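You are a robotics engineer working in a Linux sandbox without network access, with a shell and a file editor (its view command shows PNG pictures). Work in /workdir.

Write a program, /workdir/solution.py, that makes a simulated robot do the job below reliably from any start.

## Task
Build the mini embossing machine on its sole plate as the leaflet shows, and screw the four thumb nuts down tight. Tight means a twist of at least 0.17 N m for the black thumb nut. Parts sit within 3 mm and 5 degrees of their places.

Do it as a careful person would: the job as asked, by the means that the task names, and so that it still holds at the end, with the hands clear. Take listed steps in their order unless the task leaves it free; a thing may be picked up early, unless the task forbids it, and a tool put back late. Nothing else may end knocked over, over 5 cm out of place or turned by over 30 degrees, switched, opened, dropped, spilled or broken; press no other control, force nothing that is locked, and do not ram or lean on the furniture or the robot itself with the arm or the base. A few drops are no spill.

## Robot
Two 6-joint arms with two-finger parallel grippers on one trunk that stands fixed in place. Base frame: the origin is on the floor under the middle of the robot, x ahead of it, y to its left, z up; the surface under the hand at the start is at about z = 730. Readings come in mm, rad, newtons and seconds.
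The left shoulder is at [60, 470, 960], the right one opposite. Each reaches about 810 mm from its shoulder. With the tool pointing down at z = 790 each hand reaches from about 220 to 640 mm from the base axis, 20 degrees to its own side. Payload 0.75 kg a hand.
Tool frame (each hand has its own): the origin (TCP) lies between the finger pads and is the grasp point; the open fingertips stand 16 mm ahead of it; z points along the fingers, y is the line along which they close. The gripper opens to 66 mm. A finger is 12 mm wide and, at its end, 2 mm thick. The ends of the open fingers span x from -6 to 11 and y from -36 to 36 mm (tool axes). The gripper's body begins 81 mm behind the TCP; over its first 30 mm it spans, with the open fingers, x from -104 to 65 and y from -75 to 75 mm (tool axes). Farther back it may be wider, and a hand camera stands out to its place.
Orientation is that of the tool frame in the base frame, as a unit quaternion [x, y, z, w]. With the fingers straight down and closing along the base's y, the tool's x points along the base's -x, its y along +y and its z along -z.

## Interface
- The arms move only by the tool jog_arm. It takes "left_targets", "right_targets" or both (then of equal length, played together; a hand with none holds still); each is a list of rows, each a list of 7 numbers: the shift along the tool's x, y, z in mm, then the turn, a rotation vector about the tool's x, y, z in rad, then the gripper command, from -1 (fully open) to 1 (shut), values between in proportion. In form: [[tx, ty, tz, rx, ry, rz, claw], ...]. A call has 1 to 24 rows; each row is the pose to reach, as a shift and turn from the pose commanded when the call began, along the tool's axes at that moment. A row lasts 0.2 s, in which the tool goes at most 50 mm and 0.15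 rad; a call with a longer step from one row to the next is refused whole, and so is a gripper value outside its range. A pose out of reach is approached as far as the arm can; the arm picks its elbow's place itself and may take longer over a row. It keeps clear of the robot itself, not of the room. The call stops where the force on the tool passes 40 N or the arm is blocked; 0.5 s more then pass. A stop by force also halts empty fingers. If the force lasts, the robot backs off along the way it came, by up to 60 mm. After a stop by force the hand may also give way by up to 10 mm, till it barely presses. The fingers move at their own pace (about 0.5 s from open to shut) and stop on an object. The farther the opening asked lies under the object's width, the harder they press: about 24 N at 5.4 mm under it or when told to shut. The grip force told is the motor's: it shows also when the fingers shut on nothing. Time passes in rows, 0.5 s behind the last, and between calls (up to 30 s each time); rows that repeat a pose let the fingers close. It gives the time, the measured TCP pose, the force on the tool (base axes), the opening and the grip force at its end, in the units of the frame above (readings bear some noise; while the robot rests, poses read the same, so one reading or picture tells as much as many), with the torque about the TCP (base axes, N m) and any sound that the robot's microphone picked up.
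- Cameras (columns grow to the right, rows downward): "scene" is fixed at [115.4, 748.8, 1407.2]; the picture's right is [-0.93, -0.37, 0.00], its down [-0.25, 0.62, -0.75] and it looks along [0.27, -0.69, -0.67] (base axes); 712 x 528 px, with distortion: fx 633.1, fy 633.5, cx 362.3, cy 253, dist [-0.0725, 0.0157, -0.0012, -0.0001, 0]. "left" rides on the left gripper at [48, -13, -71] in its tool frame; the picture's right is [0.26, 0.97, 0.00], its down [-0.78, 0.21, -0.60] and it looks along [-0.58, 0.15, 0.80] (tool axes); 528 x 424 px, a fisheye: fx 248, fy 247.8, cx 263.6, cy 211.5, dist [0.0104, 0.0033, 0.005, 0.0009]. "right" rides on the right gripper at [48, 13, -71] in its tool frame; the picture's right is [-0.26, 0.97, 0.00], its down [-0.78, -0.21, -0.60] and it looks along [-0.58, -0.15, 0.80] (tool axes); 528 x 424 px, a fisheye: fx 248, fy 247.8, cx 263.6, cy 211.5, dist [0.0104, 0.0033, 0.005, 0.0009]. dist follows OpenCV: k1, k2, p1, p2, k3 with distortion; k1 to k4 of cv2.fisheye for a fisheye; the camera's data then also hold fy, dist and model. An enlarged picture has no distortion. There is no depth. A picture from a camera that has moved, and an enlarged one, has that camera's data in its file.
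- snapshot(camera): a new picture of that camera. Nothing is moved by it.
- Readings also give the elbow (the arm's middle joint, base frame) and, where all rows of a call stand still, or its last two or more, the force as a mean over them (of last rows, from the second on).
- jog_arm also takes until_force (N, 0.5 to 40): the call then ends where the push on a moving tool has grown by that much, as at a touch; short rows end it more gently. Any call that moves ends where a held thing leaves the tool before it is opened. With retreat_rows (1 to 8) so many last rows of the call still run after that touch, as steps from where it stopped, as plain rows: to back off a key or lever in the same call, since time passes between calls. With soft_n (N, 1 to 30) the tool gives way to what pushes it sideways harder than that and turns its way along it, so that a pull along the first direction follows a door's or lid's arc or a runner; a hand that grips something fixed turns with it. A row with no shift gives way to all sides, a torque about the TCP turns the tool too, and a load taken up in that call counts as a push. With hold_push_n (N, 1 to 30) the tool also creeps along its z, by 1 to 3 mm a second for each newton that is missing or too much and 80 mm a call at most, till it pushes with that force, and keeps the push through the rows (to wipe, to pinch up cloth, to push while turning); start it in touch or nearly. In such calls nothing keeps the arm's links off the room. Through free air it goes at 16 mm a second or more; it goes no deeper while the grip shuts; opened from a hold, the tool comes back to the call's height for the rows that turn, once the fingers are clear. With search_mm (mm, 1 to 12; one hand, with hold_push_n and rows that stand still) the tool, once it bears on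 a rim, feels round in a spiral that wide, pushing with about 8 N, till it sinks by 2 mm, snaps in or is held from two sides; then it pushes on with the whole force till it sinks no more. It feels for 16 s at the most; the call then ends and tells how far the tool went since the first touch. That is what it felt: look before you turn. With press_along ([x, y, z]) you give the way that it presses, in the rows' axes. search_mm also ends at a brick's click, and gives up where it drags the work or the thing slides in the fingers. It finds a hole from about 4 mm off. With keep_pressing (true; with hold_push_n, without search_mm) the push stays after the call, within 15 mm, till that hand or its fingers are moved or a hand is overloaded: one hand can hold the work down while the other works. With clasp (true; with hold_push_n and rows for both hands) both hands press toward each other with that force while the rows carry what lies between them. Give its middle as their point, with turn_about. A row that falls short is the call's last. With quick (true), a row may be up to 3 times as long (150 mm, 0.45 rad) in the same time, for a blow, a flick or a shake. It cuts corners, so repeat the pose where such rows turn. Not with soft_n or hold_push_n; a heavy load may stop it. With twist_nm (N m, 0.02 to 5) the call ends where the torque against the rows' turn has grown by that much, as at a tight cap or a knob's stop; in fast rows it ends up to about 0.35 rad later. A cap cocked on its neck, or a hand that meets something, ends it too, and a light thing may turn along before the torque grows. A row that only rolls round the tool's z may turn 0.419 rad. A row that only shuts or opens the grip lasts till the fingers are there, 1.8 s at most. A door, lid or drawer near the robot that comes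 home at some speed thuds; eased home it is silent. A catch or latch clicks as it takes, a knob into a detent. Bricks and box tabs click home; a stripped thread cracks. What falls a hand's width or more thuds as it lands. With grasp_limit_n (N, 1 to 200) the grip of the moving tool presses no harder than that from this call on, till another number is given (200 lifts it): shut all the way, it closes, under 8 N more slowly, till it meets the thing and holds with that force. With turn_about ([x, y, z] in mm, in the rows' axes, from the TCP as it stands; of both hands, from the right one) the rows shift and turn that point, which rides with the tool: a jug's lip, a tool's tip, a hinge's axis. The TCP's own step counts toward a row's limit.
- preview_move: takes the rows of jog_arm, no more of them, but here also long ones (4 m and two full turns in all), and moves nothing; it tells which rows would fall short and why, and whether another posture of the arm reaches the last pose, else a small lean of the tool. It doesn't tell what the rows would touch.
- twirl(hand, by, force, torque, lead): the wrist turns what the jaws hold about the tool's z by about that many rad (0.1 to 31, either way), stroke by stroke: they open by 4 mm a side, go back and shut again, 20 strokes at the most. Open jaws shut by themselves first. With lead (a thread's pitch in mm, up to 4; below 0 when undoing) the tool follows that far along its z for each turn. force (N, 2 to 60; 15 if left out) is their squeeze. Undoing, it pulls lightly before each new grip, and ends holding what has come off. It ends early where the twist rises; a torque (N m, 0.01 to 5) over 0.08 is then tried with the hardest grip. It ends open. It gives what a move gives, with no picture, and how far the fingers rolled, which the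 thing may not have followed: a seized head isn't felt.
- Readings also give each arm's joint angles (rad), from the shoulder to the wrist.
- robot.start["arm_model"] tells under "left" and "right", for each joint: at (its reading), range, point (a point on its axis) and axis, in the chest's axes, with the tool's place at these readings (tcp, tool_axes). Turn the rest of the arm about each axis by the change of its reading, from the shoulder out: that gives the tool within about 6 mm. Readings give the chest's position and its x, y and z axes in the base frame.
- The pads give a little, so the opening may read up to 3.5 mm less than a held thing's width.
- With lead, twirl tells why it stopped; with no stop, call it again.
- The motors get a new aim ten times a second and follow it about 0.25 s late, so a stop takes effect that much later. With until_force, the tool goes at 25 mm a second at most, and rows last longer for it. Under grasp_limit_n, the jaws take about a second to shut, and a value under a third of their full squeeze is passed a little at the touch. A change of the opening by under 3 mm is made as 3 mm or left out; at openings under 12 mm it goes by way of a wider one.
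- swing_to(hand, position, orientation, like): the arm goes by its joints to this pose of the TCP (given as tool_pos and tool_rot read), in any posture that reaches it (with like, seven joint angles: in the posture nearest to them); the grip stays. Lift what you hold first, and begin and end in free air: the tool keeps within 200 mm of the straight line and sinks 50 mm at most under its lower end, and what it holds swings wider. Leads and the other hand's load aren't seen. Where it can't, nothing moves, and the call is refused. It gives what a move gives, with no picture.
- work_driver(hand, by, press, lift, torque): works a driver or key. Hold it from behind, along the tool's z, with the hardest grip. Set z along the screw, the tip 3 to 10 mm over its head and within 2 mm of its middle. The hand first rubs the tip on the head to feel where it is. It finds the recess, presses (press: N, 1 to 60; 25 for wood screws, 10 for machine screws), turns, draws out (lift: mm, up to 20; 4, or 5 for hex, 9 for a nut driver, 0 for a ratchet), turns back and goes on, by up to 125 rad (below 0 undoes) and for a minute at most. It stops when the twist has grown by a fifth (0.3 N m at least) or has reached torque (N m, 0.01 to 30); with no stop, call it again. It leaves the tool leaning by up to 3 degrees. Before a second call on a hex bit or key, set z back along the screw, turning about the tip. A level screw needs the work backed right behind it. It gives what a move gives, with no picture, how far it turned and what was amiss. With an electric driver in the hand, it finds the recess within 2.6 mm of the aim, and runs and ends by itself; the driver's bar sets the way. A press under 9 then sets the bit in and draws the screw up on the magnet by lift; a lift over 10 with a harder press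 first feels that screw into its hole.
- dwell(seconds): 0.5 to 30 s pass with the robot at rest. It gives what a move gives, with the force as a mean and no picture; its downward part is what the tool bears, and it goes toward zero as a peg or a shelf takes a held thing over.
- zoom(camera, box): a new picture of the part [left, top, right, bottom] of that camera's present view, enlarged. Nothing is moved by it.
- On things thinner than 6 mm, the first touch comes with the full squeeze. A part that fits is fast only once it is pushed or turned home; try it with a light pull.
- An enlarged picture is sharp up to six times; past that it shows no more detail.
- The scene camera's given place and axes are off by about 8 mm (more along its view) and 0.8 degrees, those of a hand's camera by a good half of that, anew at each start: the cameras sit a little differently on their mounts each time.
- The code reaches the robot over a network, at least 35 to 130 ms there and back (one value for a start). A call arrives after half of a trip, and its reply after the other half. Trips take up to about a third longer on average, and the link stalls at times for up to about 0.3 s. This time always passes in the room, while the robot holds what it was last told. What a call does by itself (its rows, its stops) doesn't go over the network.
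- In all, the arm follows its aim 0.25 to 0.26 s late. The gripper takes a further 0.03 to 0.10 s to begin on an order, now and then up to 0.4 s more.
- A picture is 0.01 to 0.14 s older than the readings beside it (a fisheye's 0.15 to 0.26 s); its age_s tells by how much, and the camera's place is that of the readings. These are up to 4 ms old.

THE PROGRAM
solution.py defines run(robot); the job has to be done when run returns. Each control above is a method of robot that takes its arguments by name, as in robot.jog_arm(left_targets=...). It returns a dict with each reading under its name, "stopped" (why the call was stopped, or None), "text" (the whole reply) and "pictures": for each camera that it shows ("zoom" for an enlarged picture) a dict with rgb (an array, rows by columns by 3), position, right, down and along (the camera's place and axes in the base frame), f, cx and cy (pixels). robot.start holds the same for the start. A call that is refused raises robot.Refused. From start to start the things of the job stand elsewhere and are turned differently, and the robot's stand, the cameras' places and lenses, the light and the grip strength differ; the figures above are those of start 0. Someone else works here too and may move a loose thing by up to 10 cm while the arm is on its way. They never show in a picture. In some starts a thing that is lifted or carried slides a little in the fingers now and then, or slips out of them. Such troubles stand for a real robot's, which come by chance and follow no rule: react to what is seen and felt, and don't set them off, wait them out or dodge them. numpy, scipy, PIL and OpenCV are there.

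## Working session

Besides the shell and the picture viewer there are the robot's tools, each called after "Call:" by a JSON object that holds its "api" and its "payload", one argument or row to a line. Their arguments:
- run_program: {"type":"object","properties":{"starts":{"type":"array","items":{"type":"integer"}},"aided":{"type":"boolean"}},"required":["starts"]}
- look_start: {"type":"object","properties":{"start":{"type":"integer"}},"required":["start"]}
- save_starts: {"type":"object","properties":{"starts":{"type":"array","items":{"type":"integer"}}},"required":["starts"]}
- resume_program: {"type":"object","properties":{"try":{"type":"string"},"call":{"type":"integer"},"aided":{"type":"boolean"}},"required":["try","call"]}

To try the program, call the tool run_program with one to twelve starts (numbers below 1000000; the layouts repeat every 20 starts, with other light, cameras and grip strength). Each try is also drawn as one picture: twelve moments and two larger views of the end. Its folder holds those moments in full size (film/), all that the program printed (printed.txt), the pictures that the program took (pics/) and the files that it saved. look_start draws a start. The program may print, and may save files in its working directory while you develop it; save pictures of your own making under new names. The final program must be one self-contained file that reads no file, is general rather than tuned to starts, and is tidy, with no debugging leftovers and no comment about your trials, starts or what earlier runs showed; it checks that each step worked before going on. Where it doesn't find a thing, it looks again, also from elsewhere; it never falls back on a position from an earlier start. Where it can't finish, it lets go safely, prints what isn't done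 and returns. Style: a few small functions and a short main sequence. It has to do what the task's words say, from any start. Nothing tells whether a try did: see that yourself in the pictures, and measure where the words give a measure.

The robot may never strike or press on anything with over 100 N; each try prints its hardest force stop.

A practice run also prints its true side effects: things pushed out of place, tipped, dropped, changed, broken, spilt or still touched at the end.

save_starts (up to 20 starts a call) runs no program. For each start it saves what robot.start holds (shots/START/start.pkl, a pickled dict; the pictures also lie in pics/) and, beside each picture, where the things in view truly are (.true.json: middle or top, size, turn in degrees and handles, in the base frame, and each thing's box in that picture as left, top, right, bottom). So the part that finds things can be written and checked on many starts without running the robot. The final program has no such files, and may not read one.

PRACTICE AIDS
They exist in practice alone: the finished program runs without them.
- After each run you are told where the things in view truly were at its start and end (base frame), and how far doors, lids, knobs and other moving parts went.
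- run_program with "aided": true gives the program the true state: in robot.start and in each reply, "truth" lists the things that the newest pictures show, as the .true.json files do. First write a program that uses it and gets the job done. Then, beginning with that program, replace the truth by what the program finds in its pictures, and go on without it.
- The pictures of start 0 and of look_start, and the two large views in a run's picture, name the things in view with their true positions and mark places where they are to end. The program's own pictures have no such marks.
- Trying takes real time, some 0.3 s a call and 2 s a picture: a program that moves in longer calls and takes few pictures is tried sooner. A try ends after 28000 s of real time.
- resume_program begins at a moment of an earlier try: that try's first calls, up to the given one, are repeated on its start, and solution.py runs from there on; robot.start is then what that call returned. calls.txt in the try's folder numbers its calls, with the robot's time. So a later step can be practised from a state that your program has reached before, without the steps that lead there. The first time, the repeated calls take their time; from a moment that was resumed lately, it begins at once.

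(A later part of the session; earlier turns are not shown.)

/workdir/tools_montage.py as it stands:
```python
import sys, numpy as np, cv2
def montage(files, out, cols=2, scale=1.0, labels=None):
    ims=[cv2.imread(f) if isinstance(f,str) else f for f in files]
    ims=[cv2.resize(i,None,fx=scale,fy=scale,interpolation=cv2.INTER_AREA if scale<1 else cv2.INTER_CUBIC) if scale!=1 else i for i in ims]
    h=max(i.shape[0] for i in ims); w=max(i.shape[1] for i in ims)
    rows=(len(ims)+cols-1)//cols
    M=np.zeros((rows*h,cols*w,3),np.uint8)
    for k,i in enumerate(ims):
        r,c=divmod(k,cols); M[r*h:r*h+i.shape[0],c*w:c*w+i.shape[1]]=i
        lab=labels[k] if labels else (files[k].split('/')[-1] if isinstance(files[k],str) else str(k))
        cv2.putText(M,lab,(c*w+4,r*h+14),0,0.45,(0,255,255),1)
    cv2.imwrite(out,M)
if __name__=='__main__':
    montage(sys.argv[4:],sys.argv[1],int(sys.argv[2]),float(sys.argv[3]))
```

```bash
cd /workdir && for s in 4 15; do echo == $s; grep -v '   jog\|checkpoint\|scan' runs/022_start$s/log.txt | cut -c1-170 | head -70; done
```

```text
== 4
[104 t=110] SURVEY 15 []
[104 t=110] PICK teal bearing block [  89. -102.   10.] share 0.87 tilt 0 ('right', 'lean', 7, 'w', 14.0, 'open', 24.0, 'cost', 4.6, 'seat')
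[109 t=122]  confirm [ 0.6 -0.7  1.4  0.   0.6 -0.2] share 0.77
[119 t=134]  held [-0.5  1.3 -0.3  1.6 -0.5 -0.7] share 0.81
[119 t=134] PUT (array([  0., -46.,  16.]), 'lean', 8, 'seat')
[123 t=138]  held [-0.2 -0.1 -0.9  0.3  0.5  0. ] share 0.85
[135 t=152]  lower True [-0.4  0.4 -0.1]
[140 t=158]  inspect [0.  0.2 1.6 0.3 0.5 0.5] share 0.84
[140 t=158] PICK teal bearing block [-131.   25.   10.] share 0.95 tilt 0 ('right', 'lean', 15, 'w', 14.0, 'open', 32.0, 'cost', 2.8, 'seat')
[144 t=164]  confirm [ 0.3 -0.4 -0.  -0.   0.   0. ] share 0.86
[154 t=176]  held [ 0.5  0.6  1.5  0.8 -0.6 -0. ] share 0.84
[154 t=176] PUT (array([ 0., 46., 30.]), 'lean', 16, 'seat')
[158 t=182]  held [-0.1 -0.2  0.3 -0.7  1.1 -0.2] share 0.81
[166 t=192]  lower False [ 0.9  2.9 85.8]
[168 t=193]  held [ 0.2  0.   0.1  0.2 -0.4 -0.1] share 0.80
[168 t=193] PUT (array([ 0., 46., 30.]), 'lean', 15, 'seat')
[172 t=195]  held [-0. -0.  0.  0.  0. -0.] share 0.79
[184 t=209]  lower True [-0.3 -1.2 -3. ]
[193 t=223]  inspect [-1.1  0.9  3.2 -0.5  0.5 -0. ] share 0.94
[193 t=223] SAY Trying again: the teal bearing block does not sit in its place.
[193 t=223] PICK teal bearing block [ 1. 45. 23.] share 1.00 tilt 1 ('right', 'lean', 23, 'w', 14.0, 'open', 32.0, 'cost', 3.1, 'seat')
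[197 t=229] SAY Trying again: the teal bearing block is not where it was seen.
[197 t=229] PICK teal bearing block [-1. 46. 23.] share 1.00 tilt 179 ('right', 'lean', 46, 'w', 14.0, 'open', 32.0, 'cost', 14.2, 'stop')
[201 t=234]  confirm [-0.4  0.   0.6 -0.7 -1.2 -0. ] share 0.90
[207 t=244] SAY Trying again: the teal bearing block slipped out of the fingers.
[207 t=244] PICK teal bearing block [ 54. -64.  40.] share 0.75 tilt 89 ('right', 'lean', 29, 'w', 14.0, 'open', 24.0, 'cost', 5.8, 'seat')
[211 t=250] SAY Trying again: the teal bearing block is not where it was seen.
[227 t=269] PICK teal bearing block [-26.  53.  26.] share 0.86 tilt 3 ('right', 'lean', 13, 'w', 14.0, 'open', 32.0, 'cost', 2.9, 'seat')
[234 t=286]  confirm [-0.7  1.2  0.2 -0.   0.   0.1] share 0.78
[242 t=297]  held [-0.4  0.3 -0.6 -0.2  0.2 -0.4] share 0.80
[242 t=297] PUT (array([ 0., 46., 22.]), 'lean', 15, 'seat')
[246 t=300]  held [ 0.1  0.1 -0.3  0.4 -0.3 -0.4] share 0.81
[254 t=310]  lower False [ 0.9  2.  82.8]
[256 t=311]  held [-0.1  0.2  0.2  0.4  0.2  0.4] share 0.83
[256 t=311] PUT (array([ 0., 46., 22.]), 'lean', 15, 'seat')
[260 t=314]  held [ 0.1  0.1 -0.1  0.4 -0.   0. ] share 0.82
[271 t=328]  lower True [-3.8  2.9  2. ]
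[280 t=337]  inspect [ 3.2 -0.4  8.4  0.8  2.9  0.5] share 0.88
[280 t=337] SAY Trying again: the teal bearing block does not sit in its place.
[280 t=337] PICK teal bearing block [-4. 47. 28.] share 1.00 tilt 3 ('right', 'lean', 25, 'w', 14.0, 'open', 32.0, 'cost', 2.6, 'seat')
[284 t=341]  confirm [-0.1  0.5 -0.2  0.1 -0.   0.2] share 0.72
[294 t=353]  held [-0.1  0.6 -1.6  3.2 -0.4 -0.5] share 0.82
[294 t=353] PUT (array([ 0., 46., 10.]), 'lean', 22, 'seat')
[298 t=356]  held [ 0.1  0.2  0.   0.3 -0.6 -0.2] share 0.80
[311 t=372]  lower True [3.  0.4 3. ]
[320 t=386]  inspect [ 1.6 -2.2  6.7  0.6  4.4 -0.6] share 0.87
[320 t=386] SAY Trying again: the teal bearing block does not sit in its place.
[320 t=386] PICK teal bearing block [ 2. 44. 27.] share 1.00 tilt 4 ('right', 'lean', 18, 'w', 14.0, 'open', 32.0, 'cost', 2.8, 'seat')
[325 t=397]  confirm [ 0.   0.7 -0.7 -0.8  0.3  0.2] share 0.77
[333 t=407]  held [ 2.5  0.5 -3.4  3.2 -1.9 -0.8] share 0.86
[333 t=407] PUT (array([ 0., 46., 10.]), 'lean', 21, 'seat')
[337 t=410]  held [-0.1  0.2  0.1  0.3  0.1 -0.1] share 0.84
[350 t=428]  lower False [1.7 1.6 8.2]
[352 t=430]  held [ 0.3  0.2  0.3  0.  -1.   0.5] share 0.85
[352 t=430] PUT (array([ 0., 46., 16.]), 'lean', 20, 'seat')
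[356 t=432]  held [-0.1 -0.  -0.1  0.1  0.1  0.1] share 0.85
[367 t=446]  lower True [1.  0.5 2.5]
[376 t=460]  inspect [ 0.7 -1.5  6.9  0.8  4.4 -1. ] share 0.87
[376 t=460] SAY Trying again: the teal bearing block does not sit in its place.
[376 t=460] PICK teal bearing block [ 1. 44. 27.] share 1.00 tilt 5 ('right', 'lean', 18, 'w', 14.0, 'open', 32.0, 'cost', 2.7, 'seat')
[381 t=471]  confirm [-0.5  0.4 -0.1 -0.  -0.   0.8] share 0.72
[391 t=484]  held [-3.1  1.2 -4.2  2.2  1.5 -0.9] share 0.88
[391 t=484] PUT (array([ 0., 46., 10.]), 'lean', 21, 'seat')
[395 t=486]  held [-0.  -0.  -0.1  0.   0.2 -0.1] share 0.88
[408 t=504]  lower False [2.  2.  7.6]
[410 t=506]  held [-1.2 -0.5  1.4 -1.6  3.8  0.3] share 0.86
[410 t=506] PUT (array([ 0., 46., 10.]), 'lean', 17, 'seat')
[414 t=508]  held [ 0.  -0.1  0.  -0.1 -0.1  0. ] share 0.82
[427 t=525]  lower False [2.6 2.1 6.4]
[429 t=528]  held [-1.  -1.3  1.3 -3.8  3.7  0.2] share 0.83
== 15
[214 t=286] SURVEY 15 []
[214 t=286] PICK teal bearing block [-159.  314.   10.] share 0.93 tilt 0 ('left', 'lean', 15, 'w', 14.0, 'open', 32.0, 'cost', 2.3, 'seat')
[219 t=294]  confirm [ 0.6  0.3  0.  -0.   0.  -0. ] share 0.87
[228 t=305]  held [-0.1  0.2 -0.2 -0.2  0.5  0.2] share 0.88
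[228 t=305] PUT (array([ 0., 46., 22.]), 'lean', 14, 'seat')
[232 t=310]  held [ 0.  -0.1  0.  -0.5  0.4 -0. ] share 0.87
[243 t=324]  lower True [-0.1  0.   0.6]
[248 t=328]  inspect [-0.2 -0.9  0.6 -0.8  0.3 -0.1] share 0.92
[248 t=328] PICK teal bearing block [ 26. -77.  10.] share 0.93 tilt 0 ('right', 'lean', 20, 'w', 14.0, 'open', 24.0, 'cost', 7.4, 'seat')
[253 t=351]  confirm [-0.   1.   0.4  0.   0.   0. ] share 0.87
[261 t=362]  held [-1.7  0.5  2.2  0.   1.1 -1.4] share 0.82
[261 t=362] PUT (array([  0., -46.,  22.]), 'lean', 14, 'seat')
[265 t=365]  held [-0.1 -1.3 -0.1 -3.5  0.3  0.1] share 0.81
[276 t=379]  lower True [-0.5  0.4 -0.4]
[285 t=393]  inspect [-1.7  1.   3.  -0.4  1.8  0.1] share 0.93
[285 t=393] SAY Trying again: the teal bearing block does not sit in its place.
[285 t=393] PICK teal bearing block [  1. -47.  23.] share 1.00 tilt 2 ('right', 'lean', 24, 'w', 14.0, 'open', 32.0, 'cost', 3.0, 'seat')
[289 t=398] SAY Trying again: the teal bearing block is not where it was seen.
[289 t=398] PICK teal bearing block [ -1. -47.  23.] share 1.00 tilt 178 ('right', 'lean', 47, 'w', 14.0, 'open', 32.0, 'cost', 14.6, 'stop')
[293 t=404]  confirm [ 0.6  0.4  0.  -0.   0.  -0.2] share 0.85
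[298 t=412]  held [-2.5  0.7  2.6 -0.3  1.6 -0.1] share 0.85
[298 t=412] PUT (array([-154.,  -45.,   38.]), 'lean', 43, 'stop')
[303 t=421]  held [ 0.4 -0.1 -0.1  0.5 -0.5  0.3] share 0.92
[311 t=430]  lower False [ 4.7 -3.4 40.8]
[313 t=431]  held [-0.1  0.   0.   0.1  0.  -0. ] share 0.92
[313 t=431] PUT (array([-154.,  -45.,   38.]), 'lean', 44, 'stop')
[317 t=435]  held [ 0.1 -0.  -0.  -0.   0.  -0.1] share 0.92
[325 t=445]  lower False [ 1.6 -1.3 41.3]
[327 t=446]  held [ 0.   0.  -0.   0.  -0.  -0.1] share 0.91
[327 t=446] PUT (array([-154.,  -45.,   38.]), 'lean', 44, 'stop')
[331 t=450]  held [ 0.1  0.  -0.   0.  -0.  -0. ] share 0.92
[339 t=459]  lower False [-0.3 -0.2 42.6]
[341 t=460]  held [-0.  -0.   0.  -0.   0.  -0.1] share 0.92
[341 t=460] PUT (array([-154.,  -45.,   38.]), 'lean', 44, 'stop')
[345 t=464]  held [ 0.  0. -0.  0.  0. -0.] share 0.92
[353 t=474]  lower False [ 3.3 -5.2 41.4]
[355 t=475]  held [-0.1  0.   0.   0.1 -0.  -0. ] share 0.92
[363 t=490]  lower True [-0.1  0.5  0.5]
[366 t=494] SAY Trying again: the teal bearing block does not go down.
[366 t=494] PICK teal bearing block [ -1. -46.  23.] share 1.00 tilt 178 ('right', 'lean', 47, 'w', 14.0, 'open', 32.0, 'cost', 14.6, 'stop')
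[370 t=499]  confirm [ 0.6  1.  -0.  -0.   0.   0. ] share 0.83
[376 t=507]  held [-2.2  0.6  2.5 -0.2  1.7 -0.1] share 0.86
[376 t=507] PUT (array([-154.,  -45.,   38.]), 'lean', 43, 'stop')
[381 t=517]  held [ 0.4 -0.1 -0.1  0.4 -0.8  0.3] share 0.91
[389 t=526]  lower False [ 3.  -1.2 41.8]
[391 t=527]  held [-0.1 -0.   0.   0.  -0.  -0. ] share 0.91
[391 t=527] PUT (array([-154.,  -45.,   38.]), 'lean', 44, 'stop')
[395 t=532]  held [ 0.   0.   0.   0.1  0.  -0. ] share 0.91
[403 t=540]  lower False [ 2.4 -2.6 41.8]
[405 t=541]  held [-0.1  0.   0.   0.   0.   0. ] share 0.91
[405 t=541] PUT (array([-154.,  -45.,   38.]), 'lean', 44, 'stop')
[409 t=545]  held [ 0.1 -0.  -0.  -0.1 -0.  -0. ] share 0.92
[417 t=555]  lower False [ 2.7 -1.  41.5]
[419 t=556]  held [-0.  0.  0.  0. -0. -0.] share 0.91
[419 t=556] PUT (array([-154.,  -45.,   38.]), 'lean', 44, 'stop')
[423 t=560]  held [ 0.1 -0.  -0.  -0.   0.  -0. ] share 0.91
[431 t=570]  lower False [ 1.9  0.6 41.6]
[433 t=571]  held [-0.  0.  0.  0. -0. -0.] share 0.91
[438 t=583]  lower False [  1.8   2.3 101.2]
[441 t=587] SAY Trying again: the teal bearing block does not go down.
[441 t=587] PICK teal bearing block [ -2. -45.  23.] share 1.00 tilt 178 ('right', 'lean', 47, 'w', 14.0, 'open', 32.0, 'cost', 14.6, 'stop')
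[445 t=591]  confirm [-1.1  0.1  0.1 -0.  -0.  -0. ] share 0.85
[451 t=600]  held [-2.3  0.6  2.7 -0.3  1.8  0.2] share 0.85
[451 t=600] PUT (array([-154.,  -45.,   38.]), 'lean', 43, 'stop')
[456 t=610]  held [ 0.3 -0.1 -0.   0.7 -0.5  0.2] share 0.92
[464 t=617]  lower False [ 0.  -2.2 41.6]
[466 t=618]  held [-0.1 -0.   0.   0.1 -0.  -0. ] share 0.93
[466 t=618] PUT (array([-154.,  -45.,   38.]), 'lean', 44, 'stop')
[470 t=623]  held [ 0.1 -0.  -0.  -0.   0.  -0.1] share 0.92
[478 t=631]  lower False [ 0.6 -1.6 41.9]
```

```bash
cd /workdir && ls runs/022_start15/ | head -20; ls runs/022_start15/pics | head; ls runs/022_start15/pics | grep -c true; cat show.py; cat explib.py | grep -n "def true_plate" -A8
```

```text
calls.txt
film
film.png
log.pkl
log.txt
pics
printed.txt
solution.py
state_1047.pkl
state_214.pkl
state_248.pkl
state_285.pkl
state_289.pkl
state_366.pkl
state_441.pkl
state_522.pkl
state_611.pkl
state_615.pkl
state_648.pkl
state_652.pkl
000_left.json
000_left.png
000_right.json
000_right.png
000_scene.json
000_scene.png
003_left.json
003_left.png
007_left.json
007_left.png
0
"""show.py run:call[,call..] ... -> tmp/m.png with best fit drawn"""
import dev,sys; m=dev.load()
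import cv2,numpy as np
from tools_montage import montage
ims=[];lab=[]
for a in sys.argv[1:]:
    run,calls=a.split(':'); L=dev.log(run)['pics']
    for c in calls.split(','):
        es=[e for e in L if e['tag']==c and 'place' in e] if not c[0].isdigit() else [e for e in L if int(c.split('-')[0])<=int(e['file'].split('_')[0])<=int(c.split('-')[-1])]
        for e in es:
            p=dev.picture(m,e); ims.append(dev.draw(m,p,[(k.shape,e['place']) for k in e.get('kind',[])])); lab.append(f"{run[4:]} {e['file']} {e['tag']} {e.get('share',0):.2f}")
n=len(ims); cols=min(n,4 if n<9 else 5 if n<16 else 7)
montage(ims,'tmp/m.png',cols,min(1,1500/cols/528),lab)
110:def true_plate(n=None): return np.array([*PLATES.get((start_no() if n is None else n)%20,(515,5)),747.])
```

```bash
cd /workdir && export OPENBLAS_NUM_THREADS=1; python3 show.py 022_start15:279-293 022_start4:186-201 022_start1:386-396
```

```text
(no output)
```

View /workdir/tmp/m.png

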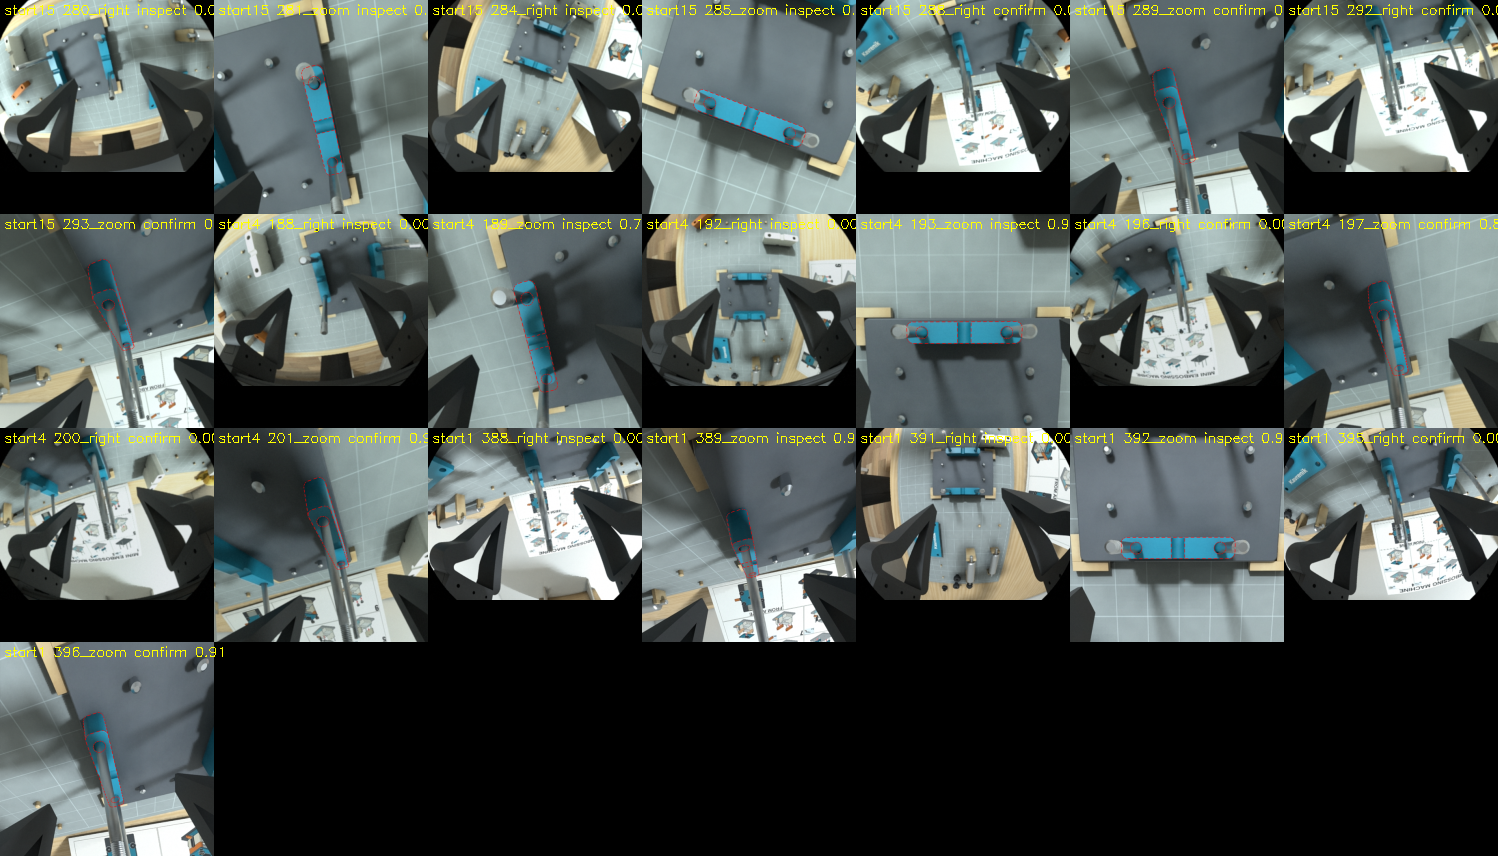

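```bash
cd /workdir && awk -F'[][ ]' '$2>=298 && $2<=326' runs/022_start15/log.txt | cut -c1-260; echo; awk -F'[][ ]' '$2>=653 && $2<=675' runs/022_start6/log.txt | cut -c1-260
```

```text
[298 t=412]  held [-2.5  0.7  2.6 -0.3  1.6 -0.1] share 0.85
[298 t=412] PUT (array([-154.,  -45.,   38.]), 'lean', 43, 'stop')
[299 t=418]    jog r 22 tip [-147.   -48.6  180.7] lean 44 w 13.3 F [ -4.1 -20.1  -1.2] M [ 0.24 -0.03  0.26] 
[300 t=419]    jog r 2 tip [-150.2  -48.7  179.3] lean 44 w 13.3 F [ -2.8 -12.    1.1] M [-0.15 -0.11 -0.08] 
[301 t=421]    jog r 5 tip [-149.4  -46.6   90.2] lean 44 w 13.3 F [0.6 5.2 3.1] M [-0.24  0.03 -0.22] 
[303 t=421]  held [ 0.4 -0.1 -0.1  0.5 -0.5  0.3] share 0.92
[304 t=422]    jog r 4 tip [-148.9  -46.    83.2] lean 44 w 13.3 F [-2.  -4.2  4.3] M [-0.26  0.1  -0.22]  right hand out of reach, approached as far as the arm can: row 1 (row 1: the arm would meet the robot's body; short by 5.0 mm and 0.0 rad)
[305 t=423]    jog r 3 tip [-148.8  -46.1   83.1] lean 44 w 13.3 F [-1.7 -3.5  3.6] M [-0.24  0.03 -0.23]  right hand out of reach, approached as far as the arm can: row 1 (row 1: the arm would meet the robot's body; short by 20.0 mm and 0.017 rad)
[306 t=424]    jog r 3 tip [-148.8  -46.1   82.9] lean 44 w 13.3 F [-1.2 -4.4  3.6] M [-0.24  0.05 -0.26]  right hand out of reach, approached as far as the arm can: row 1 (row 1: the arm would meet the robot's body; short by 19.0 mm and 0.017 rad)
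[307 t=424]    jog r 3 tip [-148.7  -46.1   82.8] lean 44 w 13.3 F [-0.7 -3.8  4.1] M [-0.18  0.   -0.23]  right hand out of reach, approached as far as the arm can: row 1 (row 1: the arm would meet the robot's body; short by 19.0 mm and 0.017 rad)
[308 t=425]    jog r 3 tip [-148.7  -46.2   82.4] lean 44 w 13.3 F [-0.9 -3.6  3.6] M [-0.17  0.01 -0.2 ]  right hand out of reach, approached as far as the arm can: row 1 (row 1: the arm would meet the robot's body; short by 20.0 mm and 0.017 rad)
[309 t=426]    jog r 3 tip [-148.7  -46.2   82.3] lean 44 w 13.3 F [-1.8 -3.6  3.4] M [-0.19  0.02 -0.19]  right hand out of reach, approached as far as the arm can: row 1 (row 1: the arm would meet the robot's body; short by 19.0 mm and 0.017 rad)
[310 t=427]    jog r 3 tip [-148.6  -46.2   82. ] lean 44 w 13.3 F [0.  4.7 3. ] M [-0.23  0.02 -0.26]  right hand out of reach, approached as far as the arm can: row 2 (row 2: the arm would meet the robot's body; short by 4.0 mm and 0.017 rad)
[311 t=430]    jog r 11 tip [-145.1  -50.    79.7] lean 44 w 13.3 F [ -2.7 -10.2   2.6] M [0.2  0.08 0.09]  right hand out of reach, approached as far as the arm can: row 10 (row 10: the arm would meet the robot's body; short by 5.0 mm and 0.0 rad)
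[311 t=430]  lower False [ 4.7 -3.4 40.8]
[312 t=431]    jog r 2 tip [-145.1  -50.    87.4] lean 44 w 13.3 F [-0.5 -3.1 -7.5] M [ 0.3  -0.02  0.23] 
[313 t=431]  held [-0.1  0.   0.   0.1  0.  -0. ] share 0.92
[313 t=431] PUT (array([-154.,  -45.,   38.]), 'lean', 44, 'stop')
[314 t=434]    jog r 4 tip [-147.1  -49.   174.1] lean 44 w 13.3 F [ 0.4 -3.2 -8.1] M [ 0.25 -0.09  0.27] 
[315 t=435]    jog r 5 tip [-148.7  -47.6   91.7] lean 44 w 13.3 F [-0.4 -0.3  4. ] M [-0.18  0.05 -0.25] 
[317 t=435]  held [ 0.1 -0.  -0.  -0.   0.  -0.1] share 0.92
[318 t=436]    jog r 4 tip [-149.   -47.6   84.4] lean 44 w 13.3 F [ 0.3 -1.2  4.3] M [-0.22  0.05 -0.24]  right hand out of reach, approached as far as the arm can: row 1 (row 1: the arm would meet the robot's body; short by 5.0 mm and 0.0 rad)
[319 t=437]    jog r 3 tip [-149.1  -47.6   84.2] lean 44 w 13.3 F [-0.8 -2.   3.4] M [-0.24  0.01 -0.24]  right hand out of reach, approached as far as the arm can: row 1 (row 1: the arm would meet the robot's body; short by 19.0 mm and 0.0 rad)
[320 t=438]    jog r 3 tip [-149.2  -47.6   83.9] lean 44 w 13.3 F [ 0.2 -1.5  2.9] M [-0.26  0.02 -0.26]  right hand out of reach, approached as far as the arm can: row 1 (row 1: the arm would meet the robot's body; short by 18.0 mm and 0.0 rad)
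[321 t=439]    jog r 3 tip [-149.2  -47.6   83.7] lean 44 w 13.3 F [-0.3 -1.8  3.5] M [-0.2   0.05 -0.25]  right hand out of reach, approached as far as the arm can: row 1 (row 1: the arm would meet the robot's body; short by 18.0 mm and 0.0 rad)
[322 t=440]    jog r 3 tip [-149.3  -47.7   83.5] lean 44 w 13.3 F [-0.3 -2.5  3.5] M [-0.21  0.02 -0.24]  right hand out of reach, approached as far as the arm can: row 1 (row 1: the arm would meet the robot's body; short by 19.0 mm and 0.0 rad)
[323 t=441]    jog r 3 tip [-149.3  -47.7   83.3] lean 44 w 13.3 F [ 0.4 -2.2  3.1] M [-0.21  0.06 -0.23]  right hand out of reach, approached as far as the arm can: row 1 (row 1: the arm would meet the robot's body; short by 18.0 mm and 0.0 rad)
[324 t=442]    jog r 3 tip [-149.5  -46.9   82.6] lean 44 w 13.3 F [0.2 3.4 2.6] M [-0.25 -0.1  -0.2 ] 
[325 t=445]    jog r 12 tip [-148.2  -47.9   80.2] lean 44 w 13.3 F [-0.3 -6.1  2.5] M [-0.06  0.01 -0.05] 
[325 t=445]  lower False [ 1.6 -1.3 41.3]
[326 t=446]    jog r 2 tip [-150.1  -47.4   90.2] lean 44 w 13.3 F [ 0.4 -4.  -7.6] M [0.26 0.02 0.23] 

[653 t=802]  held [ 0.2  0.6 -0.7 -1.5 -0.3  1.1] share 0.68
[653 t=802] PUT (array([-156.,  -50.,   11.]), 'lean', 52, 'stop')
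[654 t=808]    jog r 21 tip [-140.3  -55.   140.8] lean 53 w 22.7 F [ -2.8 -12.3   3.5] M [-0.11  0.01 -0.24] 
[655 t=809]    jog r 4 tip [-140.4  -54.4   56.4] lean 53 w 22.7 F [-1.9 -0.2  4.1] M [-0.18 -0.15 -0.28] 
[657 t=809]  held [ 0.  -0.1  0.1  0.2 -0.8  1.4] share 0.64
[658 t=811]    jog r 3 tip [-139.2  -55.    21.6] lean 52 w 22.7 F [ -3.9 -11.8   5.9] M [-0.14 -0.21 -0.09] 
[659 t=812]    jog r 2 tip [-140.6  -52.7   21.3] lean 51 w 22.7 F [-0.5 -2.6 -4.9] M [-0.13 -0.16 -0.06] 
[660 t=812]    jog r 2 tip [-142.   -51.7   21.8] lean 52 w 22.7 F [ 1.3 -3.6 -5.5] M [0.19 0.28 0.21] 
[661 t=813]    jog r 2 tip [-141.8  -51.3   22.3] lean 52 w 22.7 F [ 0.1 -3.9 -5.9] M [0.2  0.21 0.23] 
[662 t=814]    jog r 2 tip [-141.1  -51.4   23.9] lean 51 w 22.7 F [ 0.4  4.4 -7. ] M [-0.11 -0.13 -0.2 ] 
[663 t=815]    jog r 3 tip [-140.5  -50.9   20.1] lean 52 w 22.7 F [ -3.7 -12.1   5.4] M [-0.11 -0.15 -0.21]  right hand out of reach, approached as far as the arm can: row 2 (row 2: the arm would meet the robot's body; short by 6.0 mm and 0.0 rad)
[664 t=817]    jog r 10 tip [-139.9  -50.2   17.9] lean 52 w 22.7 F [ -3.9 -11.4   5.4] M [-0.16 -0.13 -0.29]  right hand out of reach, approached as far as the arm can: row 4 (row 4: the arm would meet the robot's body; short by 3.0 mm and 0.0 rad)
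[664 t=817]  lower False [1.7 0.6 5.9]
[665 t=818]    jog r 5 tip [-140.4  -48.1   63.6] lean 51 w 22.7 F [ 3.4 13.1 -8.3] M [0.21 0.18 0.29] 
[666 t=818]  held [ 0.1 -0.1  0.5  2.4  0.3  0.7] share 0.62
[666 t=818] PUT (array([-156.,  -50.,   11.]), 'lean', 52, 'stop')
[667 t=821]    jog r 4 tip [-140.9  -50.   151.7] lean 52 w 22.7 F [ 2.8 14.4 -4. ] M [-0.16 -0.07 -0.22] 
[668 t=822]    jog r 5 tip [-140.7  -49.2   64.5] lean 52 w 22.7 F [ -2.  -10.8   3.9] M [ 0.01 -0.02  0.04] 
[670 t=822]  held [ 0.  -0.   0.1  0.1 -0.3  0.5] share 0.60
[671 t=824]    jog r 4 tip [-141.8  -49.7   29.6] lean 52 w 22.7 F [ -2.3 -11.8   5.8] M [-0.17 -0.17 -0.24] 
[672 t=825]    jog r 2 tip [-142.3  -49.1   26.3] lean 52 w 22.7 F [ -2.7 -11.2   5.1] M [-0.23 -0.3  -0.09] 
[673 t=826]    jog r 4 tip [-142.6  -49.7   20.6] lean 51 w 22.7 F [ -3.9 -11.5   5.7] M [-0.17 -0.16 -0.25]  right hand out of reach, approached as far as the arm can: row 2 (row 2: the arm would meet the robot's body; short by 7.0 mm and 0.0 rad)
[674 t=828]    jog r 12 tip [-140.8  -49.1   18.8] lean 51 w 22.7 F [ -3.  -11.    5.6] M [-0.18 -0.17 -0.26]  right hand out of reach, approached as far as the arm can: row 6 (row 6: the arm would meet the robot's body; short by 3.0 mm and 0.0 rad)
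[674 t=828]  lower False [1.5 0.9 6.5]
[675 t=829]    jog r 5 tip [-140.6  -47.8   64.8] lean 51 w 22.7 F [ 4.2 12.4 -7.9] M [0.19 0.21 0.3 ] 
```

```bash
cd /workdir && for s in 5 7; do echo == $s; grep -v '   jog\|checkpoint\|scan' runs/022_start$s/log.txt | cut -c1-170 | head -48; done
```

```text
== 5
[110 t=130] SURVEY 15 []
[110 t=130] PICK teal bearing block [ 166. -273.  -10.] share 0.95 tilt 90 ('right', 'lean', 12, 'w', 20.0, 'open', 30.0, 'cost', 22.1, 'stop')
[115 t=146]  confirm [ 0.2  0.9 -0.2  0.  -0.2 -0.1] share 0.96
[123 t=156]  held [0.2 2.6 0.1 3.7 0.  0.5] share 0.96
[123 t=156] PUT (array([-150.,    9.,    7.]), 'lean', 4, 'stop')
[128 t=170]  held [ 0.1  0.1 -0.   0.2  0.1  0.1] share 0.95
[135 t=177]  lower True [ 0.4  0.2 -0.2]
[138 t=182] PICK teal bearing block [-145.    0.    7.] share 1.00 tilt 90 ('left', 'lean', 8, 'w', 20.0, 'open', 38.0, 'cost', 11.3, 'seat')
[144 t=194]  confirm [ 0.  -0.4  0.8 -0.1 -0.1  0. ] share 0.93
[153 t=205]  held [ 0.5  0.5  0.1  0.2 -0.8 -0.2] share 0.90
[153 t=205] PUT (array([ 0., 46., 80.]), 'lean', 90, 'seat')
[159 t=218]  held [-1.2 -1.1  0.2 -1.   0.3  0.5] share 0.83
[167 t=229]  lower False [ 1.8 -3.5 30. ]
[169 t=230]  held [ 0.7  0.3  0.2 -0.1  0.7 -1.1] share 0.84
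[169 t=230] PUT (array([ 0., 46., 66.]), 'lean', 89, 'seat')
[173 t=233]  held [-0.9 -0.9  0.   0.   0.   1. ] share 0.83
[179 t=240]  lower True [-0.2 -0.  -0.6]
[184 t=244]  inspect [ 1.   0.5 -0.5 -0.3 -0.1 -0.3] share 0.94
[184 t=244] PICK teal bearing block [-145.  147.   10.] share 0.89 tilt 0 ('left', 'lean', 45, 'w', 14.0, 'open', 32.0, 'cost', 4.8, 'seat')
[190 t=260]  confirm [ 1.2  0.4 -0.2 -1.2 -0.2  0.1] share 0.85
[201 t=273] SAY Trying again: the fingers missed the teal bearing block.
[205 t=276] PICK teal bearing block [-145.  147.   10.] share 0.88 tilt 0 ('left', 'lean', 45, 'w', 14.0, 'open', 32.0, 'cost', 4.8, 'seat')
[209 t=283]  confirm [1.1 1.2 2.7 2.2 0.1 0.8] share 0.86
[220 t=295] SAY Trying again: the fingers missed the teal bearing block.
[225 t=299] PICK teal bearing block [-145.  147.   10.] share 0.88 tilt 0 ('left', 'lean', 45, 'w', 14.0, 'open', 32.0, 'cost', 4.8, 'seat')
[229 t=306]  confirm [ 1.4  0.  -0.2  0.1 -0.   0.5] share 0.86
[240 t=319] SAY Trying again: the fingers missed the teal bearing block.
[245 t=323] PICK teal bearing block [-145.  146.   10.] share 0.88 tilt 0 ('left', 'lean', 45, 'w', 14.0, 'open', 32.0, 'cost', 4.8, 'seat')
[249 t=330]  confirm [ 0.9  1.  -0.4  1.2  0.1  0.4] share 0.84
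[260 t=342] SAY Trying again: the fingers missed the teal bearing block.
[266 t=346] PICK teal bearing block [-145.  147.   10.] share 0.88 tilt 0 ('left', 'lean', 45, 'w', 14.0, 'open', 32.0, 'cost', 4.8, 'seat')
[270 t=353]  confirm [ 1.   2.3 -0.4  1.9  0.2  0.4] share 0.86
[281 t=365] SAY Trying again: the fingers missed the teal bearing block.
[286 t=369] PICK teal bearing block [-145.  147.   10.] share 0.88 tilt 0 ('left', 'lean', 45, 'w', 14.0, 'open', 32.0, 'cost', 4.8, 'seat')
[290 t=376]  confirm [ 1.3  2.  -0.4  1.9  0.1  0.4] share 0.87
[301 t=389] SAY Trying again: the fingers missed the teal bearing block.
[306 t=393] PICK teal bearing block [-145.  146.   10.] share 0.88 tilt 0 ('left', 'lean', 45, 'w', 14.0, 'open', 32.0, 'cost', 4.8, 'seat')
[310 t=400]  confirm [ 1.9  0.  -0.1  0.1 -0.   0.5] share 0.87
[321 t=412] SAY Trying again: the fingers missed the teal bearing block.
[326 t=415] PICK teal bearing block [-145.  147.   10.] share 0.88 tilt 0 ('left', 'lean', 45, 'w', 14.0, 'open', 32.0, 'cost', 4.8, 'seat')
[330 t=422]  confirm [ 1.   0.8 -0.2  0.2 -0.   0.2] share 0.87
[341 t=434] SAY Trying again: the fingers missed the teal bearing block.
[346 t=438] PICK teal bearing block [-145.  147.   10.] share 0.88 tilt 0 ('left', 'lean', 45, 'w', 14.0, 'open', 32.0, 'cost', 4.8, 'seat')
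[350 t=445]  confirm [ 1.   0.9 -0.   0.  -0.   0.2] share 0.87
[361 t=457] SAY Trying again: the fingers missed the teal bearing block.
[366 t=461] PICK teal bearing block [-145.  147.   10.] share 0.88 tilt 0 ('left', 'lean', 45, 'w', 14.0, 'open', 32.0, 'cost', 4.8, 'seat')
[370 t=468]  confirm [ 1.2  0.5 -0.2  0.  -0.   0.4] share 0.86
[381 t=480] SAY Trying again: the fingers missed the teal bearing block.
== 7
[117 t=117] SURVEY 15 []
[117 t=117] PICK teal bearing block [ 162. -303.  -11.] share 0.96 tilt 90 ('right', 'lean', 28, 'w', 20.0, 'open', 30.0, 'cost', 25.9, 'stop')
[121 t=126]  confirm [-1.1 -2.4 -0.4 -2.2 -0.   0.4] share 0.84
[132 t=141] SAY Trying again: the fingers missed the teal bearing block.
[135 t=144] PICK teal bearing block [ 179. -282.  -12.] share 0.97 tilt 88 ('right', 'lean', 26, 'w', 20.0, 'open', 30.0, 'cost', 26.7, 'stop')
[139 t=152]  confirm [ 0.4 -2.5  0.9 -2.4  0.1 -1.1] share 0.89
[144 t=160]  held [-0.1 -1.   0.3 -2.9  0.2  0.1] share 0.96
[144 t=160] PUT (array([-135.,  -50.,    7.]), 'lean', 3, 'stop')
[149 t=170]  held [-0.1 -0.7 -0.1 -1.3 -0.1 -0.6] share 0.97
[153 t=175]  lower True [-0.3  0.4 -0. ]
[156 t=179] PICK teal bearing block [-145.  -50.    7.] share 1.00 tilt 90 ('left', 'lean', 15, 'w', 20.0, 'open', 38.0, 'cost', 11.5, 'seat')
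[161 t=189]  confirm [-0.   0.3  0.5  0.  -0.2 -0. ] share 0.91
[168 t=198]  held [ 0.4 -0.2  0.2 -1.1 -0.5 -0.6] share 0.91
[168 t=198] PUT (array([ 0., 46., 80.]), 'lean', 89, 'seat')
[172 t=204]  held [ 0.1  0.3 -0.1  0.2 -0.  -0.3] share 0.93
[180 t=214]  lower False [ 2.1 -2.4 28.8]
[182 t=216]  held [-0.4 -0.1  0.3  0.1  1.1 -0.1] share 0.92
[182 t=216] PUT (array([ 0., 46., 80.]), 'lean', 89, 'seat')
[186 t=219]  held [ 0.  0. -0.  0. -0.  0.] share 0.93
[191 t=226]  lower False [ 2.3 -3.2 28.6]
[193 t=228]  held [-0.2 -0.1  0.3  0.   0.6 -0.4] share 0.93
[193 t=228] PUT (array([ 0., 46., 80.]), 'lean', 90, 'seat')
[197 t=230]  held [-0.   0.2 -0.1  0.1  0.1  0.3] share 0.92
[205 t=241]  lower False [ 1.6 -0.8 28.5]
[207 t=242]  held [-0.1 -0.2  0.   0.4  0.2  1.8] share 0.92
[207 t=242] PUT (array([ 0., 46., 80.]), 'lean', 90, 'seat')
[211 t=245]  held [-0.  -0.   0.  -0.2  0.   0.1] share 0.94
[216 t=253]  lower False [ 2.  -2.3 29. ]
[218 t=254]  held [-0.  -0.   0.  -0.1  0.1 -0.2] share 0.91
[223 t=264]  lower True [-0.5  0.   0.6]
[226 t=268] SAY Trying again: the teal bearing block does not go down.
[226 t=268] PICK teal bearing block [-152.  154.   10.] share 0.88 tilt 0 ('left', 'lean', 15, 'w', 14.0, 'open', 32.0, 'cost', 2.3, 'seat')
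[231 t=276]  confirm [-0.4 -0.9  0.2 -0.  -0.  -0.2] share 0.79
[239 t=287]  held [ 0.5 -0.2  0.3 -0.2  0.3 -0.1] share 0.86
[239 t=287] PUT (array([ 0., 46., 22.]), 'lean', 15, 'seat')
[243 t=292]  held [-0.1  0.3 -0.2  0.8 -1.   0.1] share 0.80
[255 t=306]  lower True [-1.1  0.6 -4.8]
[260 t=310]  inspect [-0.5  0.1  0.8  1.  -0.1 -0.1] share 0.88
[260 t=310] PICK teal bearing block [-145.  -50.    7.] share 1.00 tilt 90 ('right', 'lean', 8, 'w', 20.0, 'open', 38.0, 'cost', 12.0, 'seat')
[265 t=320]  confirm [-0.5  0.   0.5  0.1  1.  -0.1] share 0.95
[270 t=327]  held [-1.1  0.2  0.3  0.3 -0.7 -0.7] share 0.95
[270 t=327] PUT (array([  0., -46.,  80.]), 'lean', 90, 'seat')
[274 t=333]  held [-0.6 -0.8 -0.4  2.4  0.1 -0.3] share 0.87
[279 t=339]  lower True [0.5 0.5 0.8]
[284 t=344]  inspect [-0.1  0.5  1.8 -0.9  0.5 -0.7] share 0.98
[284 t=344] PICK plain roller [  91. -251.   22.] share 0.72 tilt 0 ('right', 'lean', 10, 'w', 22.0, 'open', 40.0, 'cost', 3.9, 'seat')
[288 t=352]  confirm [ 0.1  0.9 -0.1  0.1  0.   0.5] share 0.85
[295 t=361]  held [-0.7  1.9 -0.8 -3.1 -0.5 -0.3] share 0.72
```

```bash
cd /workdir && awk -F'[][ ]' '$2>=184 && $2<=201' runs/022_start5/log.txt | cut -c1-260; echo;  awk -F'[][ ]' '$2>=168 && $2<=192' runs/022_start7/log.txt | cut -c1-260; grep -h "would meet" runs/02[12]_*/log.txt | wc -l;  grep -c "would meet" runs/02[12]_*/log.txt; grep -h "out of reach" runs/02[12]_*/log.txt | grep -v "would meet" | cut -c1-260 | head
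```

```text
[184 t=244]  inspect [ 1.   0.5 -0.5 -0.3 -0.1 -0.3] share 0.94
[184 t=244] [checkpoint : call 184, t=244]
[184 t=244] PICK teal bearing block [-145.  147.   10.] share 0.89 tilt 0 ('left', 'lean', 45, 'w', 14.0, 'open', 32.0, 'cost', 4.8, 'seat')
[185 t=250]    jog l 23 tip [-211.5  207.   166.3] lean 28 w 66.1 F [ 9.9 -7.  -0.7] M [ 0.09  0.34 -0.05] 
[186 t=255]    jog l 22 tip [-156.6  266.9  168.9] lean 39 w 66.1 F [ 0.4 -0.7  6.4] M [0.19 0.08 0.31] 
[187 t=259]    jog l 15 tip [-169.8  170.6  146.6] lean 46 w 66.1 F [-5.6  8.3  1.4] M [-0.01 -0.18  0.27] 
[188 t=260]    jog l 4 tip [-167.   168.    92.6] lean 46 w 66.1 F [ 1.5 -2.3  6.4] M [ 0.16  0.28 -0.06]  left hand out of reach, approached as far as the arm can: row 3 (row 3: the arm would meet the robot's body; short by 28.0 mm and 0.017 rad)
[190 t=260]  confirm [ 1.2  0.4 -0.2 -1.2 -0.2  0.1] share 0.85
[191 t=262]    jog l 4 tip [-166.8  169.5   92.5] lean 46 w 31.9 F [ 1.9 -3.8  5.8] M [ 0.21  0.24 -0.13]  left hand out of reach, approached as far as the arm can: row 2 (row 2: the arm would meet the robot's body; short by 17.0 mm and 0.017 rad)
[192 t=263]    jog l 4 tip [-166.9  170.1   92.1] lean 46 w 31.9 F [ 2.9 -0.7  4.7] M [ 0.18  0.26 -0.17]  left hand out of reach, approached as far as the arm can: row 1 (row 1: the arm would meet the robot's body; short by 24.0 mm and 0.017 rad)
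[193 t=264]    jog l 4 tip [-167.1  170.3   91.9] lean 46 w 31.9 F [ 2.9 -2.1  5.5] M [ 0.21  0.23 -0.18]  left hand out of reach, approached as far as the arm can: row 1 (row 1: the arm would meet the robot's body; short by 24.0 mm and 0.017 rad)
[194 t=265]    jog l 14 tip [-167.1  170.6   91.7] lean 46 w 31.9 F [ 1.4 -1.3  4.6] M [ 0.18  0.21 -0.17]  left hand out of reach, approached as far as the arm can: row 1 (row 1: the arm would meet the robot's body; short by 7.0 mm and 0.017 rad)
[195 t=265]    jog l 5 tip [-167.1  170.8   91.4] lean 46 w 31.9 F [ 2.  -1.3  5.1] M [ 0.15  0.21 -0.12]  left hand out of reach, approached as far as the arm can: row 1 (row 1: the arm would meet the robot's body; short by 26.0 mm and 0.017 rad)
[196 t=266]    jog l 5 tip [-167.1  171.    91.2] lean 46 w 31.9 F [ 2.  -1.1  5.9] M [ 0.17  0.33 -0.05]  left hand out of reach, approached as far as the arm can: row 1 (row 1: the arm would meet the robot's body; short by 24.0 mm and 0.017 rad)
[197 t=267]    jog l 5 tip [-167.2  171.2   91. ] lean 46 w 31.9 F [ 1.3 -1.   5.2] M [ 0.19  0.29 -0.03]  left hand out of reach, approached as far as the arm can: row 1 (row 1: the arm would meet the robot's body; short by 26.0 mm and 0.017 rad)
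[198 t=268]    jog l 1 tip [-167.2  171.5   90.8] lean 46 w 0.0 F [-0.7 -0.5  2.8] M [-0.11 -0.19  0.11] 
[199 t=269]    jog l 1 tip [-167.1  171.7   90.6] lean 46 w 31.9 F [-0.7 -0.3  3.9] M [-0.12 -0.18  0.12] 
[200 t=271]    jog l 6 tip [-174.2  185.4  133.1] lean 44 w 31.9 F [-0.5  0.1 -4.1] M [-0.03  0.16 -0.07] 
[201 t=273]    jog l 1 tip [-173.8  184.3  134.2] lean 44 w 66.1 F [ 0.5  2.3 -3.6] M [-0.05  0.17 -0.24] 
[201 t=273] SAY Trying again: the fingers missed the teal bearing block.
[201 t=273] [checkpoint : call 201, t=273]
[201 t=273] scan [-145.  147.] teal bearing block

[168 t=198]  held [ 0.4 -0.2  0.2 -1.1 -0.5 -0.6] share 0.91
[168 t=198] PUT (array([ 0., 46., 80.]), 'lean', 89, 'seat')
[169 t=202]    jog l 19 tip [ 14.2  48.8 215.2] lean 89 w 19.1 F [ 3.6 -1.3  3.3] M [-0.21 -0.11 -0.3 ] 
[170 t=204]    jog l 4 tip [ 15.7  48.2 131.6] lean 89 w 19.1 F [-10.8   6.7   5.9] M [0.38 0.1  0.14] 
[172 t=204]  held [ 0.1  0.3 -0.1  0.2 -0.  -0.3] share 0.93
[173 t=205]    jog l 2 tip [ 15.7  48.5 127.2] lean 89 w 19.1 F [-11.6   5.6   6.8] M [0.39 0.08 0.13] 
[174 t=206]    jog l 2 tip [ 14.3  46.4 123.7] lean 89 w 19.1 F [-10.8   5.9   7. ] M [0.2  0.13 0.17] 
[175 t=207]    jog l 2 tip [ 14.4  47.1 121.9] lean 89 w 19.1 F [ 12.9  -6.4 -11.2] M [-0.27 -0.11 -0.24] 
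[176 t=208]    jog l 2 tip [ 15.   48.  121.5] lean 89 w 19.1 F [  9.3  -5.4 -10.4] M [-0.33 -0.12 -0.13] 
[177 t=209]    jog l 2 tip [ 15.5  48.8 122.1] lean 89 w 19.1 F [ 5.3 -3.9 -8.3] M [0.19 0.07 0.18] 
[178 t=210]    jog l 2 tip [ 15.6  48.9 123. ] lean 89 w 19.1 F [ 7.2 -2.5 -7.5] M [0.43 0.1  0.12] 
[179 t=212]    jog l 4 tip [ 16.5  46.5 118.8] lean 90 w 19.1 F [-10.8   6.1  10.2] M [0.33 0.21 0.13] 
[180 t=214]    jog l 12 tip [ 17.5  45.7 118.9] lean 90 w 19.1 F [11.  -6.6 -4.9] M [-0.17  0.03  0.03] 
[180 t=214]  lower False [ 2.1 -2.4 28.8]
[181 t=216]    jog l 3 tip [ 14.9  48.9 123.7] lean 88 w 19.1 F [ 10.5  -6.4 -10.2] M [-0.21 -0.08 -0.07] 
[182 t=216]  held [-0.4 -0.1  0.3  0.1  1.1 -0.1] share 0.92
[182 t=216] PUT (array([ 0., 46., 80.]), 'lean', 89, 'seat')
[183 t=217]    jog l 4 tip [ 15.2  48.7 193.7] lean 88 w 19.1 F [ 3.3 -1.5 -6.3] M [-0.13 -0.01 -0.04] 
[184 t=219]    jog l 4 tip [ 14.2  48.7 131.3] lean 89 w 19.1 F [-9.1  4.2  6. ] M [0.39 0.1  0.15] 
[186 t=219]  held [ 0.  0. -0.  0. -0.  0.] share 0.93
[187 t=220]    jog l 2 tip [ 14.3  48.2 125.4] lean 89 w 19.1 F [-10.   6.   7.] M [0.38 0.08 0.12] 
[188 t=221]    jog l 2 tip [ 14.6  48.  123.3] lean 89 w 19.1 F [-11.6   5.5   6.6] M [0.39 0.14 0.16] 
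[189 t=222]    jog l 2 tip [ 15.1  47.6 123.7] lean 89 w 19.1 F [-11.5   5.6   6.6] M [0.27 0.07 0.1 ] 
[190 t=223]    jog l 4 tip [ 17.2  47.2 118.5] lean 91 w 19.1 F [-13.6   8.2  12.9] M [0.29 0.26 0.02] 
[191 t=226]    jog l 12 tip [ 17.8  45.  118.7] lean 91 w 19.1 F [11.4 -8.2 -1.6] M [0.23 0.26 0.15] 
[191 t=226]  lower False [ 2.3 -3.2 28.6]
[192 t=228]    jog l 3 tip [ 15.5  49.1 120.9] lean 89 w 19.1 F [ 12.6  -6.2 -10.6] M [-0.33 -0.12 -0.09] 
342
runs/021_start0/log.txt:0
runs/021_start10/log.txt:0
runs/022_start1/log.txt:0
runs/022_start11/log.txt:0
runs/022_start15/log.txt:208
runs/022_start18/log.txt:0
runs/022_start4/log.txt:0
runs/022_start5/log.txt:120
runs/022_start6/log.txt:14
runs/022_start7/log.txt:0
```

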